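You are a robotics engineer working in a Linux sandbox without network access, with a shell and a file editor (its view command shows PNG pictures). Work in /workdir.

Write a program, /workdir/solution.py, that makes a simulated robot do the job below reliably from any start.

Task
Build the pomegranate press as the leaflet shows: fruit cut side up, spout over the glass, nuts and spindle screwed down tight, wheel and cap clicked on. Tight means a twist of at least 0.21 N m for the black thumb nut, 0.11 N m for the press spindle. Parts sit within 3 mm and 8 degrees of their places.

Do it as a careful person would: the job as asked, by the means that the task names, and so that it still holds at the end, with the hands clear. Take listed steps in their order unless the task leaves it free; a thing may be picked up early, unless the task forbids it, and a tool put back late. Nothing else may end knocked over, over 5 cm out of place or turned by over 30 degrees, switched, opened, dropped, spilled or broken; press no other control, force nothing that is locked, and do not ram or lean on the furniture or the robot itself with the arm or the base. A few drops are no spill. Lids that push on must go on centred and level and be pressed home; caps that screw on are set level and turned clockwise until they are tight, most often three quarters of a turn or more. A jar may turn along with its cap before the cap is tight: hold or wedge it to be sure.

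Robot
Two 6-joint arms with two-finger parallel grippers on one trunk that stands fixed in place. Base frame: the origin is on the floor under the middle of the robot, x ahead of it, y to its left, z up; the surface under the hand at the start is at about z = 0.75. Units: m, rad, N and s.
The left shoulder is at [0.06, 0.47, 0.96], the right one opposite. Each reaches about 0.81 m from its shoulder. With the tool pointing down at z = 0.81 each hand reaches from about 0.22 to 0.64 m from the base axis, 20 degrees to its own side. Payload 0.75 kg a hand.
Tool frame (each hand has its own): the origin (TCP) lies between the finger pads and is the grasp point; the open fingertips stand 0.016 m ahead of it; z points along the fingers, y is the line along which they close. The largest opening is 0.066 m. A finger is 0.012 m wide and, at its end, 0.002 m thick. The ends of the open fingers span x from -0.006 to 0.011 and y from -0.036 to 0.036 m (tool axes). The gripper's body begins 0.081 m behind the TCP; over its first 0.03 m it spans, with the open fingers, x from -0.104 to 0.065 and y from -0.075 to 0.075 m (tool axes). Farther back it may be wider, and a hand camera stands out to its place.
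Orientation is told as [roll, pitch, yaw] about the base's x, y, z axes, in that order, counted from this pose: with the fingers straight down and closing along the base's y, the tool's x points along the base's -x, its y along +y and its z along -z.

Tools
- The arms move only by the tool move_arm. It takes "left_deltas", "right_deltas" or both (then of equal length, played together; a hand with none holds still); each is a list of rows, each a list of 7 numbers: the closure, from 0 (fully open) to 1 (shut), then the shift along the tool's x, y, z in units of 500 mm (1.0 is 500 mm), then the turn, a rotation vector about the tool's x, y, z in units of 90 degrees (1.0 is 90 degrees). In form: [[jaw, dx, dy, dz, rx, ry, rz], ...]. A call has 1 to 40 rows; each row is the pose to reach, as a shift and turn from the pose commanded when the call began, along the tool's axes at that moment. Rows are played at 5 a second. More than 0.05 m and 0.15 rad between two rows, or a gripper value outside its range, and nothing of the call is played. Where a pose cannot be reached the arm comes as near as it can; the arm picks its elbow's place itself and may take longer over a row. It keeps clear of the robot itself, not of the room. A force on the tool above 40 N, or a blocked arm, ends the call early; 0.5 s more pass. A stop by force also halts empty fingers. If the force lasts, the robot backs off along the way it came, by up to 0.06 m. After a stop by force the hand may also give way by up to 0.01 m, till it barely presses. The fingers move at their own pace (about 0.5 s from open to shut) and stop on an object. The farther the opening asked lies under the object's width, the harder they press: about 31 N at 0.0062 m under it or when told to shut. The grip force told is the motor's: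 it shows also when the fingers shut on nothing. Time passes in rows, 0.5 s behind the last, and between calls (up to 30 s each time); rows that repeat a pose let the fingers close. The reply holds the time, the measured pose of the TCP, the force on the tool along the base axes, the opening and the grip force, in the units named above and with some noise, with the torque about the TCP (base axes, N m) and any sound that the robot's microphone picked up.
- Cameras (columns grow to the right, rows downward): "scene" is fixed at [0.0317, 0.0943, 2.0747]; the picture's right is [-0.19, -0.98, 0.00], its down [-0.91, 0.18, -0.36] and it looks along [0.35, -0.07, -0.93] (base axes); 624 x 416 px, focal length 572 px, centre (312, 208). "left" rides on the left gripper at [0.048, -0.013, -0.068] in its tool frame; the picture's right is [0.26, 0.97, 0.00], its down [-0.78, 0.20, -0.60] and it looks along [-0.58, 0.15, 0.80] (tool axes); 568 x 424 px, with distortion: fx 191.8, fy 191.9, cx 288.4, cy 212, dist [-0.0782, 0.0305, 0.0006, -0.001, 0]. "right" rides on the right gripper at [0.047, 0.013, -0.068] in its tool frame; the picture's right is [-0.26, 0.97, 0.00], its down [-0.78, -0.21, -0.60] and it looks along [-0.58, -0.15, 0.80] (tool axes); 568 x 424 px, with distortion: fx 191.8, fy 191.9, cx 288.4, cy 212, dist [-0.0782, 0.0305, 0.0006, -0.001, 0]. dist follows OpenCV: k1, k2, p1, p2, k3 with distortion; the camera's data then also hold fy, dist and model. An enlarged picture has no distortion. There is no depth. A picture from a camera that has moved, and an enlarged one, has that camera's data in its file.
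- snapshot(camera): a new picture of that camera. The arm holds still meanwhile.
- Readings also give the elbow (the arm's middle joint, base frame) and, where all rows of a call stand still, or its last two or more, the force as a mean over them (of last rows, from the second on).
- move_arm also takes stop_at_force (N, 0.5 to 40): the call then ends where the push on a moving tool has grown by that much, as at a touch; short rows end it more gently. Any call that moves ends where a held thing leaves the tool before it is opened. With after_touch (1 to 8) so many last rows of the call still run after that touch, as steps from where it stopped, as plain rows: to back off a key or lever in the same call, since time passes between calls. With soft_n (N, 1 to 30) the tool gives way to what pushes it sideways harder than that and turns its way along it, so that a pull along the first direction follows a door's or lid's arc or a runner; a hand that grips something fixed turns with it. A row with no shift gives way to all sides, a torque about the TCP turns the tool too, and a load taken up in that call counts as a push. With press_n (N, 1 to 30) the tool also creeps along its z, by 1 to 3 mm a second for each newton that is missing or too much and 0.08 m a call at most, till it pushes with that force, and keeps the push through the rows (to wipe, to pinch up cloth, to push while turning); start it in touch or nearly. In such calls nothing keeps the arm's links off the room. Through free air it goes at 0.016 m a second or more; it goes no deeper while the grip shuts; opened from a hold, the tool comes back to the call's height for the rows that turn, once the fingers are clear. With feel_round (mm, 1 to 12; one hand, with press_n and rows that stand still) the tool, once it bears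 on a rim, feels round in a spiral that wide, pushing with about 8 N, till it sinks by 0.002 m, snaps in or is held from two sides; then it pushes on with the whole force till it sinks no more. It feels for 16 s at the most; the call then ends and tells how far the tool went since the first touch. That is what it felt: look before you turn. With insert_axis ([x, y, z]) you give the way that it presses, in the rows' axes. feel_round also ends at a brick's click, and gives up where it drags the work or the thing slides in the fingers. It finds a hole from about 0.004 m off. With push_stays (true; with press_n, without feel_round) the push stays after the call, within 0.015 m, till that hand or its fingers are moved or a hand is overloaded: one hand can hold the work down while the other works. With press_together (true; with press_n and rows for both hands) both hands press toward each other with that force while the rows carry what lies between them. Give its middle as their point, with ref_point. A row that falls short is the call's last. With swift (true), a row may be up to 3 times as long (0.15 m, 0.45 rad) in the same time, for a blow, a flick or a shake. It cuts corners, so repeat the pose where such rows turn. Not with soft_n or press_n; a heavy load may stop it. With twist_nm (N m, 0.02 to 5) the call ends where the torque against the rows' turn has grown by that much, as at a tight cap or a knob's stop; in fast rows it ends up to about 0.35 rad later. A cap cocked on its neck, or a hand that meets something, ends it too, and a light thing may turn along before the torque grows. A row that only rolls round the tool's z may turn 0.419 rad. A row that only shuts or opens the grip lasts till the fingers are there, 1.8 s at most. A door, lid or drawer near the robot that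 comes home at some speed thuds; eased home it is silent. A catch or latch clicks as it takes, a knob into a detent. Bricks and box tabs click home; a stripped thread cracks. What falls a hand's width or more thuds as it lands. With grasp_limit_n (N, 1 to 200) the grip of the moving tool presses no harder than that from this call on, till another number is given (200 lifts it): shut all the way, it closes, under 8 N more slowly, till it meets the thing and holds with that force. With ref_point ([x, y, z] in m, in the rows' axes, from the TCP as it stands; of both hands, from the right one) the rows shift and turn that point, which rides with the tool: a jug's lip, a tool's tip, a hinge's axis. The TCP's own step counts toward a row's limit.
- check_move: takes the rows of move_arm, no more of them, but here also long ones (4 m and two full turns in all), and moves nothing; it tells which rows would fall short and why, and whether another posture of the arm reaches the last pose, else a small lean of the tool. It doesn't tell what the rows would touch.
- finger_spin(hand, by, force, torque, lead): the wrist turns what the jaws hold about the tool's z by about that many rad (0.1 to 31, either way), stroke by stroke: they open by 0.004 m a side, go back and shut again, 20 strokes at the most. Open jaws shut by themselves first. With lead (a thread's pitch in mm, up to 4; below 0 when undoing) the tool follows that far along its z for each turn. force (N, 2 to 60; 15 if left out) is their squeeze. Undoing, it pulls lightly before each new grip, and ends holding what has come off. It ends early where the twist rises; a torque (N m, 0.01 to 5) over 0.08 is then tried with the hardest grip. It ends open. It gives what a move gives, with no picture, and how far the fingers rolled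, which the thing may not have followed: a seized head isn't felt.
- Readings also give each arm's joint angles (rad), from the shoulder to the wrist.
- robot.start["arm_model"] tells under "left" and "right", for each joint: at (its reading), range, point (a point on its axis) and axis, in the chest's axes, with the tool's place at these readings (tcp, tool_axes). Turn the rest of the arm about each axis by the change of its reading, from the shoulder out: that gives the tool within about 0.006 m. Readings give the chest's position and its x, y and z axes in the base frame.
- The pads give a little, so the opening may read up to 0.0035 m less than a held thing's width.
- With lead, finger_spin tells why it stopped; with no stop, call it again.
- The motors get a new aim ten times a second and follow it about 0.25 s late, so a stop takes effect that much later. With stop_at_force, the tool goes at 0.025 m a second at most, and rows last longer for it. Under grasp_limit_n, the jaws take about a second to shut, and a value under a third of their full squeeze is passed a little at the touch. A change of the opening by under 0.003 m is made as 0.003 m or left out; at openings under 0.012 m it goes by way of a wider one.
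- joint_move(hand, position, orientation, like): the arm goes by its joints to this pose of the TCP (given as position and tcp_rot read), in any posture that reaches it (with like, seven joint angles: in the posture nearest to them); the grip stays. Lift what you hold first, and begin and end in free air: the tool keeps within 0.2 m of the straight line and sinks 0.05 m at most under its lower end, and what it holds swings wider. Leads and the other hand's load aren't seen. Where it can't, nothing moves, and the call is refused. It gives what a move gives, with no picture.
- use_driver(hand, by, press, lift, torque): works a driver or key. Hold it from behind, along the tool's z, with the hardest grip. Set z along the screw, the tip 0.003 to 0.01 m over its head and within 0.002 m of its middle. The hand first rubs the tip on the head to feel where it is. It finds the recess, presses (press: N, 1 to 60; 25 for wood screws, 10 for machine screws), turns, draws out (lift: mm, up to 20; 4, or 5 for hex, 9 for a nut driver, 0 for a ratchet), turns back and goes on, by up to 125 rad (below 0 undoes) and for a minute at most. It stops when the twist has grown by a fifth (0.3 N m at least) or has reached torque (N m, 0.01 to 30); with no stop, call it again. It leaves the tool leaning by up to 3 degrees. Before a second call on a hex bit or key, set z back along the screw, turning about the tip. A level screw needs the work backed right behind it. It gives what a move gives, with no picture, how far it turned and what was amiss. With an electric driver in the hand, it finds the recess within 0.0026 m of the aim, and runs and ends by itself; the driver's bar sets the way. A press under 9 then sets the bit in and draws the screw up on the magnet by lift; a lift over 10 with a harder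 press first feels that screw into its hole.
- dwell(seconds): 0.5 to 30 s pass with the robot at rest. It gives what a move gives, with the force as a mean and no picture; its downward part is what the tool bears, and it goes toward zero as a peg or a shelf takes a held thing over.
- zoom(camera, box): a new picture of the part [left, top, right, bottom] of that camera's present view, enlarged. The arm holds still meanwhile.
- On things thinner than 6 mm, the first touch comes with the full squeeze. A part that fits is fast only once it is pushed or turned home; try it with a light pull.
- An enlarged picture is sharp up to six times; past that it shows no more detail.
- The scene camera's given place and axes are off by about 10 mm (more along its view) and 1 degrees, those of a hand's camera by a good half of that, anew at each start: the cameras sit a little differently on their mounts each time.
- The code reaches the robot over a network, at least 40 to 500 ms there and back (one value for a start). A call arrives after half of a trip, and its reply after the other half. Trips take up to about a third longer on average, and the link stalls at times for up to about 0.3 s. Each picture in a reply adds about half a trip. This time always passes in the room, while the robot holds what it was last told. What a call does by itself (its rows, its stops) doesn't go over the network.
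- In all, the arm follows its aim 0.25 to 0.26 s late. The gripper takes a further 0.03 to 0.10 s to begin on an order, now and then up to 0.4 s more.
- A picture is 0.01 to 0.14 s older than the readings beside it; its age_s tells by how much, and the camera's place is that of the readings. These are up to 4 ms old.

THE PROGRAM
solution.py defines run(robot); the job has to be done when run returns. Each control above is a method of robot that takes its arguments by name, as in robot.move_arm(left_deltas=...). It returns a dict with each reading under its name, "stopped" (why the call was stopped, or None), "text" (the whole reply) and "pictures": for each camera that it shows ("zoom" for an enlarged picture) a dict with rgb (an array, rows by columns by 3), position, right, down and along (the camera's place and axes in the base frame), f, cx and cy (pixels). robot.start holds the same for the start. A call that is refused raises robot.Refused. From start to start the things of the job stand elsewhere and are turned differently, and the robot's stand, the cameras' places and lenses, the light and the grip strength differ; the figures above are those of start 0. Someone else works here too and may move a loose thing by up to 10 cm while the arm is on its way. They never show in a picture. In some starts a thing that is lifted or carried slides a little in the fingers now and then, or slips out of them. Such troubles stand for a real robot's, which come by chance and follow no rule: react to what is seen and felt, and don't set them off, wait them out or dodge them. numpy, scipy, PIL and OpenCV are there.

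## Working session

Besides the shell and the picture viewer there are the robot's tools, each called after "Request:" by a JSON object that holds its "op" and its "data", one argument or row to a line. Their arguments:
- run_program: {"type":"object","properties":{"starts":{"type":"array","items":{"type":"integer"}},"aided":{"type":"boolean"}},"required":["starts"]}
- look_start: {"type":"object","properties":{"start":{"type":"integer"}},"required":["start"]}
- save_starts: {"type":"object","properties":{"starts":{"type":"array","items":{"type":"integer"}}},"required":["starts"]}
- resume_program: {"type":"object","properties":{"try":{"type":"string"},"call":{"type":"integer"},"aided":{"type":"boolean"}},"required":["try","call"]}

Start 0 reads:
time_s: 0.0
left_position: [0.3472, 0.0572, 0.9994]
left_tcp_rot: [0.014, 0.008, -0.005]
left_contact_force: [-0.6, 0.1, 0.2]
left_torque: [0.02, 0.01, -0.01]
left_grip_width: 0.0661
left_grasp_force: 0.0
left_joint angles: [0.963, 0.546, 0.0, 0.981, 0.0, 1.634, 0.956]
left_elbow: [0.1779, 0.2999, 1.1863]
right_position: [0.4151, -0.3138, 1.0308]
right_tcp_rot: [-0.005, 0.012, 0.003]
right_contact_force: [0.4, -0.3, 0.3]
right_torque: [0.01, 0.03, 0.01]
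right_grip_width: 0.0661
right_grasp_force: 0.0
right_joint angles: [0.415, 0.108, 0.0, 1.534, 0.0, 1.513, 0.412]
right_elbow: [0.144, -0.4331, 1.252]
chest position: [0.0001, -0.0001, 0.9599]
chest axes: [[1.0, 0.0, 0.0], [0.0, 1.0, 0.0], [0.0, 0.0, 1.0]]
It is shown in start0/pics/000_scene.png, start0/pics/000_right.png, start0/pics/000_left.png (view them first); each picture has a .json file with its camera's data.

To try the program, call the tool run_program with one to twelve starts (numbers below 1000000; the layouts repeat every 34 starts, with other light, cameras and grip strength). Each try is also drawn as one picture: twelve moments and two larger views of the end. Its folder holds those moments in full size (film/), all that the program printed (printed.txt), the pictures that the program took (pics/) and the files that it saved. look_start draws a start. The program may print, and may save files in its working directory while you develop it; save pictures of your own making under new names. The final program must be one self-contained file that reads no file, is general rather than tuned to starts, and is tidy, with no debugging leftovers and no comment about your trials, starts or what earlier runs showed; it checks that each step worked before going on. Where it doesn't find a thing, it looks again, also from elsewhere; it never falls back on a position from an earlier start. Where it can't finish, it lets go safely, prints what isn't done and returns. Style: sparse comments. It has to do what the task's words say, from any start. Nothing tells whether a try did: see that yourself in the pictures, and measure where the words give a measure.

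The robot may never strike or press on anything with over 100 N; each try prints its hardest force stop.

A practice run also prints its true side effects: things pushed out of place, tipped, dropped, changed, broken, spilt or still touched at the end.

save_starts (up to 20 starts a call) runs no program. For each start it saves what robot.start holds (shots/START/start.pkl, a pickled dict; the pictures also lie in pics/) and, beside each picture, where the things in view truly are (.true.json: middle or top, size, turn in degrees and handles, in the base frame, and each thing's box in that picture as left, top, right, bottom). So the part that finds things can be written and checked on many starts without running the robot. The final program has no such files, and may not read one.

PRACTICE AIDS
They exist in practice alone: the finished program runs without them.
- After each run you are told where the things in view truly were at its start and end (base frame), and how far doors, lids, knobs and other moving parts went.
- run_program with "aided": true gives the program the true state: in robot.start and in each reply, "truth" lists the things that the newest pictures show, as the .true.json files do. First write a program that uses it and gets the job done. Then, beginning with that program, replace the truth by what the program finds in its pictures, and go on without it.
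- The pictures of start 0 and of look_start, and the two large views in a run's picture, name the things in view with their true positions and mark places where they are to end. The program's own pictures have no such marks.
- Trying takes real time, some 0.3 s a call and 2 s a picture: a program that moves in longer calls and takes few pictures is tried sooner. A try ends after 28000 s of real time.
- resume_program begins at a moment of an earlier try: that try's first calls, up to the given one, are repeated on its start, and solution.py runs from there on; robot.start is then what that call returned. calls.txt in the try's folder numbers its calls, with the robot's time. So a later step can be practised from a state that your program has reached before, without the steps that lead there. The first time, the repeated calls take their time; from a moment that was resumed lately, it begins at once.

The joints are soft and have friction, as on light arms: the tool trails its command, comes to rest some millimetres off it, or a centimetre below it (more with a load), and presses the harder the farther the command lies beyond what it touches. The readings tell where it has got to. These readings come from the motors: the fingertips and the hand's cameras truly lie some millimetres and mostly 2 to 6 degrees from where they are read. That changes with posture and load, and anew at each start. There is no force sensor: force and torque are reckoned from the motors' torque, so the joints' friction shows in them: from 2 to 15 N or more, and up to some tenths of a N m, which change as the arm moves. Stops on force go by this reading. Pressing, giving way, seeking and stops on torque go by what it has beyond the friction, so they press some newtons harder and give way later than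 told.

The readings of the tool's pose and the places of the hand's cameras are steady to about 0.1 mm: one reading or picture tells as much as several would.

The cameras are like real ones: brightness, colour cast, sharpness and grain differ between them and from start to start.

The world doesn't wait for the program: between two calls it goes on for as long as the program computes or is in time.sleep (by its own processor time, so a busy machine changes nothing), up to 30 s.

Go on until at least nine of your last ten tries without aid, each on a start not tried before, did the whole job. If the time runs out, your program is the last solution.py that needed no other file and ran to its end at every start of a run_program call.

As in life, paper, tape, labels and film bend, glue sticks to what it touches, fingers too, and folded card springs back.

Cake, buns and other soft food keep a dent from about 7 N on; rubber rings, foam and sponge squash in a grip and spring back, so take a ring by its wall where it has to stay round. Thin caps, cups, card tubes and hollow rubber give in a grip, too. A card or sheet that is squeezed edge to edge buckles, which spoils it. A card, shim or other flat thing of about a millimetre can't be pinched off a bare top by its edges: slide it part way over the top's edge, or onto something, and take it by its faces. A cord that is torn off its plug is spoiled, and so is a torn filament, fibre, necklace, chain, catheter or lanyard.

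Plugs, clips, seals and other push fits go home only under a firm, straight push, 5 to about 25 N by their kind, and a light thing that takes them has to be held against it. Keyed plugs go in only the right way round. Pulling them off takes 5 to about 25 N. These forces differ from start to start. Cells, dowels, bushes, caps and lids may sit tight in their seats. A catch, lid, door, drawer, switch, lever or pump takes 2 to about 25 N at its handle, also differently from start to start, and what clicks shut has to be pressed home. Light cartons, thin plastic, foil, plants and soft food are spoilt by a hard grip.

```bash
cd /workdir; ls -laR . | head -50; cat start0/pics/*.json; nproc; free -g; python3 -c "import cv2, scipy, numpy; print(cv2.__version__, scipy.__version__, numpy.__version__)"
```

```text
.:
total 16
drwxr-xr-x  4 agent agent 4096 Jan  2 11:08 .
drwxr-xr-x 22 root  root  4096 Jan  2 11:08 ..
drwxr-xr-x  2 agent agent 4096 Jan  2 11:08 pics
drwxr-xr-x  3 agent agent 4096 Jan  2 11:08 start0

./pics:
total 8
drwxr-xr-x 2 agent agent 4096 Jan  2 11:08 .
drwxr-xr-x 4 agent agent 4096 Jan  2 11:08 ..

./start0:
total 12
drwxr-xr-x 3 agent agent 4096 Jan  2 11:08 .
drwxr-xr-x 4 agent agent 4096 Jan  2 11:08 ..
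drwxr-xr-x 2 agent agent 4096 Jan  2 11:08 pics

./start0/pics:
total 964
drwxr-xr-x 2 agent agent   4096 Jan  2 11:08 .
drwxr-xr-x 3 agent agent   4096 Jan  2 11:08 ..
-rw-r--r-- 1 agent agent    272 Jan  1  1970 000_left.json
-rw-r--r-- 1 agent agent 321352 Jan  1  1970 000_left.png
-rw-r--r-- 1 agent agent    279 Jan  1  1970 000_right.json
-rw-r--r-- 1 agent agent 277310 Jan  1  1970 000_right.png
-rw-r--r-- 1 agent agent    199 Jan  1  1970 000_scene.json
-rw-r--r-- 1 agent agent 363990 Jan  1  1970 000_scene.png
{"position": [0.3003, 0.0448, 1.068], "right": [-0.2505, 0.968, 0.017], "down": [0.7818, 0.192, 0.5933], "along": [0.5711, 0.1619, -0.8048], "f": 191.8, "cx": 288.4, "cy": 212.0, "fy": 191.9, "dist": [-0.0782, 0.0305, 0.0006, -0.001, 0], "model": "radial", "age_s": 0.035}{"position": [0.3688, -0.3003, 1.0993], "right": [0.2527, 0.9676, -0.0075], "down": [0.7829, -0.1999, 0.5892], "along": [0.5686, -0.1547, -0.8079], "f": 191.8, "cx": 288.4, "cy": 212.0, "fy": 191.9, "dist": [-0.0782, 0.0305, 0.0006, -0.001, 0], "model": "radial", "age_s": 0.027}{"position": [0.0317, 0.0943, 2.0747], "right": [-0.1949, -0.9808, 0.0], "down": [-0.9144, 0.1817, -0.3617], "along": [0.3548, -0.0705, -0.9323], "f": 571.5, "cx": 312.0, "cy": 208.0, "age_s": 0.023}2
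               total        used        free      shared  buff/cache   available
Mem:               3           0           3           0           0           3
Swap:              0           0           0
4.12.0 1.16.1 2.3.5
```

View /workdir/start0/pics/000_scene.png

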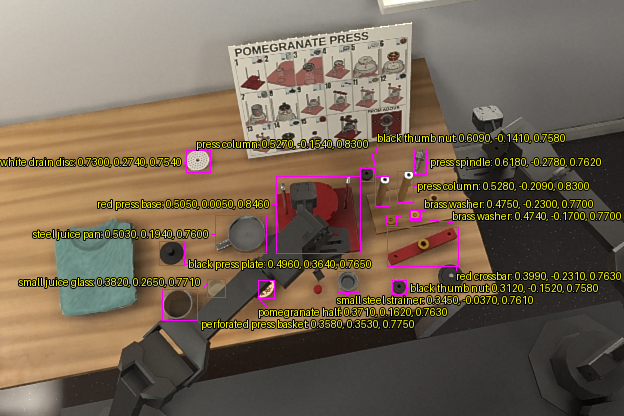

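View /workdir/start0/pics/000_right.png

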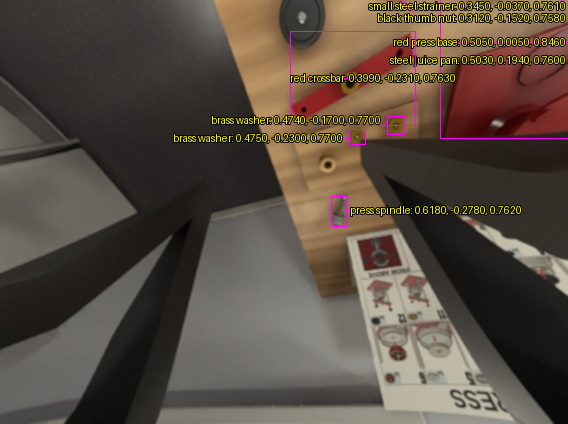

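View /workdir/start0/pics/000_left.png

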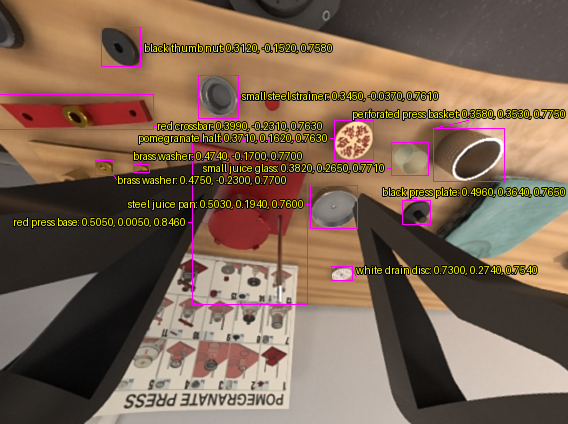

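Request:
{"op": "save_starts", "data": {
  "starts": [0,1,2,3,4,5,6,7,8,9,10,11,12,13,14,15,16,17,18,19]
}}

```text
shots/0: start.pkl, pics/000_scene.true.json, pics/000_right.true.json, pics/000_left.true.json
shots/1: start.pkl, pics/000_scene.true.json, pics/000_right.true.json, pics/000_left.true.json
shots/2: start.pkl, pics/000_scene.true.json, pics/000_right.true.json, pics/000_left.true.json
shots/3: start.pkl, pics/000_scene.true.json, pics/000_right.true.json, pics/000_left.true.json
shots/4: start.pkl, pics/000_scene.true.json, pics/000_right.true.json, pics/000_left.true.json
shots/5: start.pkl, pics/000_scene.true.json, pics/000_right.true.json, pics/000_left.true.json
shots/6: start.pkl, pics/000_scene.true.json, pics/000_right.true.json, pics/000_left.true.json
shots/7: start.pkl, pics/000_scene.true.json, pics/000_right.true.json, pics/000_left.true.json
shots/8: start.pkl, pics/000_scene.true.json, pics/000_right.true.json, pics/000_left.true.json
shots/9: start.pkl, pics/000_scene.true.json, pics/000_right.true.json, pics/000_left.true.json
shots/10: start.pkl, pics/000_scene.true.json, pics/000_right.true.json, pics/000_left.true.json
shots/11: start.pkl, pics/000_scene.true.json, pics/000_right.true.json, pics/000_left.true.json
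shots/12: start.pkl, pics/000_scene.true.json, pics/000_right.true.json, pics/000_left.true.json
shots/13: start.pkl, pics/000_scene.true.json, pics/000_right.true.json, pics/000_left.true.json
shots/14: start.pkl, pics/000_scene.true.json, pics/000_right.true.json, pics/000_left.true.json
shots/15: start.pkl, pics/000_scene.true.json, pics/000_right.true.json, pics/000_left.true.json
shots/16: start.pkl, pics/000_scene.true.json, pics/000_right.true.json, pics/000_left.true.json
shots/17: start.pkl, pics/000_scene.true.json, pics/000_right.true.json, pics/000_left.true.json
shots/18: start.pkl, pics/000_scene.true.json, pics/000_right.true.json, pics/000_left.true.json
shots/19: start.pkl, pics/000_scene.true.json, pics/000_right.true.json, pics/000_left.true.json
```

```bash
cd /workdir; cat > solution.py <<'EOF'
import numpy as np
def run(robot):
    s = robot.start
    print({k: v for k, v in s.items() if k not in ('pictures',)})
    r = robot.zoom(camera="scene", box=[220, 15, 425, 165])
    print(r['text'])
    print({k: (v if k != 'rgb' else v.shape) for k, v in r['pictures']['zoom'].items()})
    for b in ([225,35,329,105],[320,25,424,95],[230,80,334,150],[320,70,424,140],[235,100,339,170],[320,90,424,160]):
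        robot.zoom(camera="scene", box=b)
    for b in ([140,140,300,246],[140,230,300,336],[260,160,420,266],[340,140,500,246],[320,210,480,316]):
        robot.zoom(camera="scene", box=b)
EOF
```

```text
(no output)
```

Request:
{"op": "run_program", "data": {
  "starts": [0],
  "aided": true
}}

```text
start 0: the program ran to its end; ended at 1 s after 12 calls; force stops 0; side effects: none; picture: runs/002_start0/film.png
truly, at the start (base frame, m): red press base middle [0.505, 0.005, 0.846], turned -95.0 degrees; small juice glass middle [0.382, 0.265, 0.771], turned 33.0 degrees; small steel strainer middle [0.345, -0.037, 0.761], turned 24.0 degrees; steel juice pan middle [0.503, 0.194, 0.76], turned -165.0 degrees; white drain disc middle [0.73, 0.274, 0.754], turned 107.0 degrees; pomegranate half middle [0.371, 0.162, 0.763], turned 133.0 degrees; perforated press basket middle [0.358, 0.353, 0.775], turned -76.0 degrees; black press plate middle [0.496, 0.364, 0.765], turned 66.0 degrees; red crossbar middle [0.399, -0.231, 0.763], turned -78.0 degrees; press column middle [0.527, -0.154, 0.83], turned -89.0 degrees; brass washer middle [0.474, -0.17, 0.77], turned -89.0 degrees; press column middle [0.528, -0.209, 0.83], turned -89.0 degrees; brass washer middle [0.475, -0.23, 0.77], turned -89.0 degrees; black thumb nut middle [0.609, -0.141, 0.758], turned -152.0 degrees; black thumb nut middle [0.312, -0.152, 0.758], turned 76.0 degrees; press spindle middle [0.618, -0.278, 0.762], turned 153.0 degrees
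truly, at the end (base frame, m): red press base middle [0.505, 0.005, 0.846], turned -95.0 degrees; small juice glass middle [0.382, 0.265, 0.771], turned 33.0 degrees; small steel strainer middle [0.345, -0.037, 0.761], turned 24.0 degrees; steel juice pan middle [0.503, 0.194, 0.76], turned -165.0 degrees; white drain disc middle [0.73, 0.274, 0.754], turned 107.0 degrees; pomegranate half middle [0.371, 0.162, 0.763], turned 133.0 degrees; perforated press basket middle [0.358, 0.353, 0.775], turned -76.0 degrees; black press plate middle [0.496, 0.364, 0.765], turned 66.0 degrees; red crossbar middle [0.399, -0.231, 0.763], turned -78.0 degrees; press column middle [0.527, -0.154, 0.83], turned -89.0 degrees; brass washer middle [0.474, -0.17, 0.77], turned -89.0 degrees; press column middle [0.528, -0.209, 0.83], turned -89.0 degrees; brass washer middle [0.475, -0.23, 0.77], turned -89.0 degrees; black thumb nut middle [0.609, -0.141, 0.758], turned -152.0 degrees; black thumb nut middle [0.312, -0.152, 0.758], turned 76.0 degrees; press spindle middle [0.618, -0.278, 0.762], turned 153.0 degrees
ize': [0.019, 0.019, 0.14], 'yaw': -89.0, 'tilt': 0, 'foot_top_z': [0.76, 0.9]}, {'name': 'brass washer', 'centre': [0.475, -0.23, 0.77], 'size': [0.024, 0.024, 0.004], 'yaw': -89.0, 'tilt': 0, 'foot_top_z': [0.768, 0.772]}, {'name': 'black thumb nut', 'centre': [0.609, -0.141, 0.758], 'size': [0.032, 0.032, 0.016], 'yaw': -152.0, 'tilt': 0, 'foot_top_z': [0.75, 0.766]}, {'name': 'black thumb nut', 'centre': [0.312, -0.152, 0.758], 'size': [0.032, 0.032, 0.016], 'yaw': 76.0, 'tilt': 0, 'foot_top_z': [0.75, 0.766]}, {'name': 'press spindle', 'centre': [0.618, -0.278, 0.762], 'size': [0.026, 0.026, 0.065], 'yaw': 153.0, 'tilt': 79, 'foot_top_z': [0.743, 0.78]}], 'arm_model':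 {'left': {'at': [0.96307, 0.54576, 0.0, 0.98, 0.0, 1.63345, 0.95627], 'range': [[-3.05433, 3.05433], [-1.81514, 1.22173], [0.0, 0.0], [0.03491, 3.10669], [-3.05433, 3.05433], [-1.8326, 2.19911], [-3.05433, 3.05433]], 'point': [[0.06, 0.47, -0.0481], [0.06, 0.47, 0.0], [0.06, 0.47, 0.0], [0.178, 0.3004, 0.2255], [0.2921, 0.1363, 0.2345], [0.3491, 0.0543, 0.239], [0.348, 0.0559, 0.1343]], 'axis': [[0.0, 0.0, -1.0], [0.821, 0.571, 0.0], [0.0, 0.0, 0.0], [0.821, 0.571, 0.0], [-0.5704, 0.8201, -0.045], [0.821, 0.571, 0.0], [0.0101, -0.0145, 0.9998]], 'slides': [False, False, False, False, False, False, False], 'tcp': [0.3472, 0.0572, 0.0393], 'tool_axes': [[-0.9999, 0.0059, 0.0094], [0.006, 0.9999, 0.0145], [-0.0093, 0.0145, -0.9999]]}, 'right': {'at': [0.41469, 0.10804, 0.0, 1.5338, -0.00017, 1.51372, 0.41103], 'range': [[-3.05433, 3.05433], [-1.81514, 1.22173], [0.0, 0.0], [0.03491, 3.10669], [-3.05433, 3.05433], [-1.8326, 2.19911], [-3.05433, 3.05433]], 'point': [[0.06, -0.47, -0.048], [0.06, -0.47, 0.0], [0.06, -0.47, 0.0], [0.1438, -0.4331, 0.2918], [0.3264, -0.3527, 0.2776], [0.4177, -0.3126, 0.2705], [0.4164, -0.3132, 0.1658]], 'axis': [[0.0, 0.0, 1.0], [-0.4029, 0.9153, 0.0], [0.0, 0.0, 0.0], [-0.4029, 0.9153, 0.0], [0.9129, 0.4019, -0.0711], [-0.4029, 0.9153, -0.0001], [-0.0128, -0.0058, -0.9999]], 'slides': [False, False, False, False, False, False, False], 'tcp': [0.4152, -0.3137, 0.0708], 'tool_axes': [[-0.9999, -0.0027, 0.012], [-0.0028, 1.0, -0.0057], [-0.012, -0.0058, -0.9999]]}}}
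2.77 times; it has an f, cx and cy of its own
{'position': array([0.0317, 0.0943, 2.0747]), 'right': array([-0.1949, -0.9808,  0.    ]), 'down': array([-0.9144,  0.1817, -0.3617]), 'along': array([ 0.3548, -0.0705, -0.9323]), 'f': 1584.9, 'cx': 282.9, 'cy': 535.3, 'age_s': 0.04, 'rgb': (416, 624, 3)}
```

```bash
cd /workdir; ls -R runs; cat runs/002_start0/printed.txt | head -c 6000; echo; cat shots/0/pics/000_scene.true.json
```

```text
runs:
002_start0

runs/002_start0:
calls.txt
film
film.png
pics
printed.txt
solution.py

runs/002_start0/film:
00_0s.png
01_0s.png
02_0s.png
03_0s.png
04_0s.png
05_0s.png
06_1s.png
07_1s.png
08_1s.png
09_1s.png
10_1s.png
11_1s.png

runs/002_start0/pics:
000_left.json
000_left.png
000_right.json
000_right.png
000_scene.json
000_scene.png
001_zoom.json
001_zoom.png
002_zoom.json
002_zoom.png
003_zoom.json
003_zoom.png
004_zoom.json
004_zoom.png
005_zoom.json
005_zoom.png
006_zoom.json
006_zoom.png
007_zoom.json
007_zoom.png
008_zoom.json
008_zoom.png
009_zoom.json
009_zoom.png
010_zoom.json
010_zoom.png
011_zoom.json
011_zoom.png
012_zoom.json
012_zoom.png
{'stopped': None, 'text': 'time_s: 0.0\nleft_position: [0.3472, 0.0572, 0.9994]\nleft_tcp_rot: [0.014, 0.008, -0.005]\nleft_contact_force: [-0.6, 0.1, 0.2]\nleft_torque: [0.02, 0.01, -0.01]\nleft_grip_width: 0.0661\nleft_grasp_force: 0.0\nleft_joint angles: [0.963, 0.546, 0.0, 0.981, 0.0, 1.634, 0.956]\nleft_elbow: [0.1779, 0.2999, 1.1863]\nright_position: [0.4151, -0.3138, 1.0308]\nright_tcp_rot: [-0.005, 0.012, 0.003]\nright_contact_force: [0.4, -0.3, 0.3]\nright_torque: [0.01, 0.03, 0.01]\nright_grip_width: 0.0661\nright_grasp_force: 0.0\nright_joint angles: [0.415, 0.108, 0.0, 1.534, 0.0, 1.513, 0.412]\nright_elbow: [0.144, -0.4331, 1.252]\nchest position: [0.0001, -0.0001, 0.9599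]\nchest axes: [[1.0, 0.0, 0.0], [0.0, 1.0, 0.0], [0.0, 0.0, 1.0]]', 'time_s': 0.0, 'left_position': [0.3472, 0.0572, 0.9994], 'left_tcp_rot': [0.014, 0.008, -0.005], 'left_contact_force': [-0.6, 0.1, 0.2], 'left_torque': [0.02, 0.01, -0.01], 'left_grip_width': 0.0661, 'left_grasp_force': 0.0, 'left_joint angles': [0.963, 0.546, 0.0, 0.981, 0.0, 1.634, 0.956], 'left_elbow': [0.1779, 0.2999, 1.1863], 'right_position': [0.4151, -0.3138, 1.0308], 'right_tcp_rot': [-0.005, 0.012, 0.003], 'right_contact_force': [0.4, -0.3, 0.3], 'right_torque': [0.01, 0.03, 0.01], 'right_grip_width': 0.0661, 'right_grasp_force': 0.0, 'right_joint angles': [0.415, 0.108, 0.0, 1.534, 0.0, 1.513, 0.412], 'right_elbow': [0.144, -0.4331, 1.252], 'chest position': [0.0001, -0.0001, 0.9599], 'chest axes': [[1.0, 0.0, 0.0], [0.0, 1.0, 0.0], [0.0, 0.0, 1.0]], 'truth': [{'name': 'red press base', 'centre': [0.505, 0.005, 0.846], 'size': [0.19, 0.169, 0.192], 'yaw': -95.0, 'tilt': 0, 'foot_top_z': [0.75, 0.942]}, {'name': 'small juice glass', 'centre': [0.382, 0.265, 0.771], 'size': [0.041, 0.041, 0.042], 'yaw': 33.0, 'tilt': 0, 'foot_top_z': [0.75, 0.792]}, {'name': 'small steel strainer', 'centre': [0.345, -0.037, 0.761], 'size': [0.049, 0.049, 0.022], 'yaw': 24.0, 'tilt': 0, 'foot_top_z': [0.75, 0.772]}, {'name': 'steel juice pan', 'centre': [0.503, 0.194, 0.76], 'size': [0.092, 0.126, 0.02], 'yaw': -165.0, 'tilt': 0, 'foot_top_z': [0.75, 0.77]}, {'name': 'white drain disc', 'centre': [0.73, 0.274, 0.754], 'size': [0.058, 0.058, 0.009], 'yaw': 107.0, 'tilt': 0, 'foot_top_z': [0.75, 0.759]}, {'name': 'pomegranate half', 'centre': [0.371, 0.162, 0.763], 'size': [0.056, 0.056, 0.027], 'yaw': 133.0, 'tilt': 0, 'foot_top_z': [0.75, 0.777]}, {'name': 'perforated press basket', 'centre': [0.358, 0.353, 0.775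], 'size': [0.068, 0.068, 0.05], 'yaw': -76.0, 'tilt': 0, 'foot_top_z': [0.75, 0.8]}, {'name': 'black press plate', 'centre': [0.496, 0.364, 0.765], 'size': [0.058, 0.058, 0.03], 'yaw': 66.0, 'tilt': 0, 'foot_top_z': [0.75, 0.78]}, {'name': 'red crossbar', 'centre': [0.399, -0.231, 0.763], 'size': [0.176, 0.028, 0.026], 'yaw': -78.0, 'tilt': 0, 'foot_top_z': [0.75, 0.776]}, {'name': 'press column', 'centre': [0.527, -0.154, 0.83], 'size': [0.019, 0.019, 0.14], 'yaw': -89.0, 'tilt': 0, 'foot_top_z': [0.76, 0.9]}, {'name': 'brass washer', 'centre': [0.474, -0.17, 0.77], 'size': [0.024, 0.024, 0.004], 'yaw': -89.0, 'tilt': 0, 'foot_top_z': [0.768, 0.772]}, {'name': 'press column', 'centre': [0.528, -0.209, 0.83], 'size': [0.019, 0.019, 0.14], 'yaw': -89.0, 'tilt': 0, 'foot_top_z': [0.76, 0.9]}, {'name': 'brass washer', 'centre': [0.475, -0.23, 0.77], 'size': [0.024, 0.024, 0.004], 'yaw': -89.0, 'tilt': 0, 'foot_top_z': [0.768, 0.772]}, {'name': 'black thumb nut', 'centre': [0.609, -0.141, 0.758], 'size': [0.032, 0.032, 0.016], 'yaw': -152.0, 'tilt': 0, 'foot_top_z': [0.75, 0.766]}, {'name': 'black thumb nut', 'centre': [0.312, -0.152, 0.758], 'size': [0.032, 0.032, 0.016], 'yaw': 76.0, 'tilt': 0, 'foot_top_z': [0.75, 0.766]}, {'name': 'press spindle', 'centre': [0.618, -0.278, 0.762], 'size': [0.026, 0.026, 0.065], 'yaw': 153.0, 'tilt': 79, 'foot_top_z': [0.743, 0.78]}], 'arm_model': {'left': {'at': [0.96307, 0.54576, 0.0, 0.98, 0.0, 1.63345, 0.95627], 'range': [[-3.05433, 3.05433], [-1.81514, 1.22173], [0.0, 0.0], [0.03491, 3.10669], [-3.05433, 3.05433], [-1.8326, 2.19911], [-3.05433, 3.05433]], 'point': [[0.06, 0.47, -0.0481], [0.06, 0.47, 0.0], [0.06, 0.47, 0.0], [0.178, 0.3004, 0.2255], [0.2921, 0.1363, 0.2345], [0.3491, 0.0543, 0.239], [0.348, 0.0559, 0.1343]], 'axis':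 [[0.0, 0.0, -1.0], [0.821, 0.571, 0.0], [0.0, 0.0, 0.0], [0.821, 0.571, 0.0], [-0.5704, 0.8201, -0.045], [0.821, 0.571, 0.0], [0.0101, -0.0145, 0.9998]], 'slides': [False, False, False, False, False, False, False], 'tcp': [0.3472, 0.0572, 0.0393], 'tool_axes': [[-0.9999, 0.0059, 0.0094], [0.006, 0.9999, 0.0145], [-0.0093, 0.0145, -0.9999]]}, 'right': {'at': [0.41469, 0.10804, 0.0, 1.5338, -0.00017, 1.51372, 0.41103], 'range': [[-3.05433, 3.05433], [-1.81514, 1.22173], [0.0, 0.0], [0.03491, 3.10669], [-3.05433, 3.05433], [-1.8326, 2.19911], [-3.05433, 3.05433]], 'point': [[0.06, -0.47, -0.048], [0.06, -0.47, 0.0], [0.06, -0.47, 0.0], [0.1438, -0.4331, 0.2918], [0.3264, -0.3527, 0.2776], [0.4177, -0.3126, 0.2705], [0.4164, -0.3132, 0.1658]], 'axis': [[0.0, 0.0, 1.0], [-0.4029, 0.9153, 0.0], [0.0, 0.0, 0.0], [-0.4029, 0.9153, 0.0], [0.9129, 0.4019, -0.0711], [-0.4029, 0.9153, -0.0001], [-0.0128, -0.0058, -0.9999]], 'slides': [False, False, False, False, False, False, False], 'tcp': [0.4152, -0.3137, 0.0708], 'tool_axes': [[-0.9999, -0.0027, 0.012], [-0.0028, 1.0, -0.0057], [-0.012, -0.0058, -0.9999]]}}}
2.77 times; it has an f, cx and cy of its own
{'position': array([0.0317, 0.0943, 2.0747]), 'right': array([-0.1949, -0.9808,  0.    ]), 'down': array([-0.9144,  0.1817, -0.3617]), 'along': array([ 0.3548, -0.0705, -0.9323]), 'f': 1584.9, 'cx': 282.9, 'cy': 535.3, 'age_s': 0.04, 'rgb': (416, 624, 3)}

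{"time_s": 0.0, "things": [{"name": "red press base", "centre": [0.505, 0.005, 0.846], "size": [0.19, 0.169, 0.192], "yaw": -95.0, "tilt": 0, "foot_top_z": [0.75, 0.942], "box": [276, 176, 360, 253]}, {"name": "small juice glass", "centre": [0.382, 0.265, 0.771], "size": [0.041, 0.041, 0.042], "yaw": 33.0, "tilt": 0, "foot_top_z": [0.75, 0.792], "box": [207, 279, 225, 297]}, {"name": "small steel strainer", "centre": [0.345, -0.037, 0.761], "size": [0.049, 0.049, 0.022], "yaw": 24.0, "tilt": 0, "foot_top_z": [0.75, 0.772], "box": [337, 271, 359, 292]}, {"name": "steel juice pan", "centre": [0.503, 0.194, 0.76], "size": [0.092, 0.126, 0.02], "yaw": -165.0, "tilt": 0, "foot_top_z": [0.75, 0.77], "box": [215, 215, 266, 253]}, {"name": "white drain disc", "centre": [0.73, 0.274, 0.754], "size": [0.058, 0.058, 0.009], "yaw": 107.0, "tilt": 0, "foot_top_z": [0.75, 0.759], "box": [186, 150, 210, 172]}, {"name": "pomegranate half", "centre": [0.371, 0.162, 0.763], "size": [0.056, 0.056, 0.027], "yaw": 133.0, "tilt": 0, "foot_top_z": [0.75, 0.777], "box": [258, 280, 274, 298]}, {"name": "perforated press basket", "centre": [0.358, 0.353, 0.775], "size": [0.068, 0.068, 0.05], "yaw": -76.0, "tilt": 0, "foot_top_z": [0.75, 0.8], "box": [162, 289, 197, 320]}, {"name": "black press plate", "centre": [0.496, 0.364, 0.765], "size": [0.058, 0.058, 0.03], "yaw": 66.0, "tilt": 0, "foot_top_z": [0.75, 0.78], "box": [159, 241, 184, 265]}, {"name": "red crossbar", "centre": [0.399, -0.231, 0.763], "size": [0.176, 0.028, 0.026], "yaw": -78.0, "tilt": 0, "foot_top_z": [0.75, 0.776], "box": [387, 227, 458, 266]}, {"name": "press column", "centre": [0.527, -0.154, 0.83], "size": [0.019, 0.019, 0.14], "yaw": -89.0, "tilt": 0, "foot_top_z": [0.76, 0.9], "box": [375, 176, 389, 206]}, {"name": "brass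 washer", "centre": [0.474, -0.17, 0.77], "size": [0.024, 0.024, 0.004], "yaw": -89.0, "tilt": 0, "foot_top_z": [0.768, 0.772], "box": [386, 215, 396, 225]}, {"name": "press column", "centre": [0.528, -0.209, 0.83], "size": [0.019, 0.019, 0.14], "yaw": -89.0, "tilt": 0, "foot_top_z": [0.76, 0.9], "box": [397, 171, 413, 202]}, {"name": "brass washer", "centre": [0.475, -0.23, 0.77], "size": [0.024, 0.024, 0.004], "yaw": -89.0, "tilt": 0, "foot_top_z": [0.768, 0.772], "box": [410, 210, 420, 220]}, {"name": "black thumb nut", "centre": [0.609, -0.141, 0.758], "size": [0.032, 0.032, 0.016], "yaw": -152.0, "tilt": 0, "foot_top_z": [0.75, 0.766], "box": [360, 168, 373, 181]}, {"name": "black thumb nut", "centre": [0.312, -0.152, 0.758], "size": [0.032, 0.032, 0.016], "yaw": 76.0, "tilt": 0, "foot_top_z": [0.75, 0.766], "box": [392, 280, 406, 294]}, {"name": "press spindle", "centre": [0.618, -0.278, 0.762], "size": [0.026, 0.026, 0.065], "yaw": 153.0, "tilt": 79, "foot_top_z": [0.743, 0.78], "box": [414, 149, 426, 174]}]}
```

View /workdir/runs/002_start0/pics/001_zoom.png

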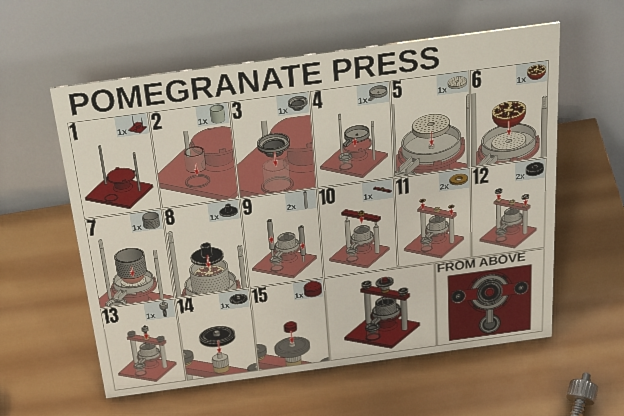

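```bash
cd /workdir; mkdir -p v; cat > mont.py <<'EOF'
import sys
from PIL import Image
def mont(files, out, cols=2, scale=1.0):
    ims=[Image.open(f).convert('RGB') if isinstance(f,str) else Image.fromarray(f) for f in files]
    ims=[i.resize((int(i.width*scale),int(i.height*scale)),Image.LANCZOS) if scale!=1 else i for i in ims]
    w=max(i.width for i in ims);h=max(i.height for i in ims)
    rows=(len(ims)+cols-1)//cols
    M=Image.new('RGB',(w*cols,h*rows))
    for k,i in enumerate(ims): M.paste(i,((k%cols)*w,(k//cols)*h))
    M.save(out)
if __name__=='__main__':
    mont(sys.argv[4:],sys.argv[1],int(sys.argv[2]),float(sys.argv[3]))
EOF
python3 mont.py v/a.png 2 1.4 runs/002_start0/pics/00[2-7]_zoom.png; python3 mont.py v/b.png 2 1.2 runs/002_start0/pics/00[8-9]_zoom.png runs/002_start0/pics/01[0-2]_zoom.png
```

```text
(no output)
```

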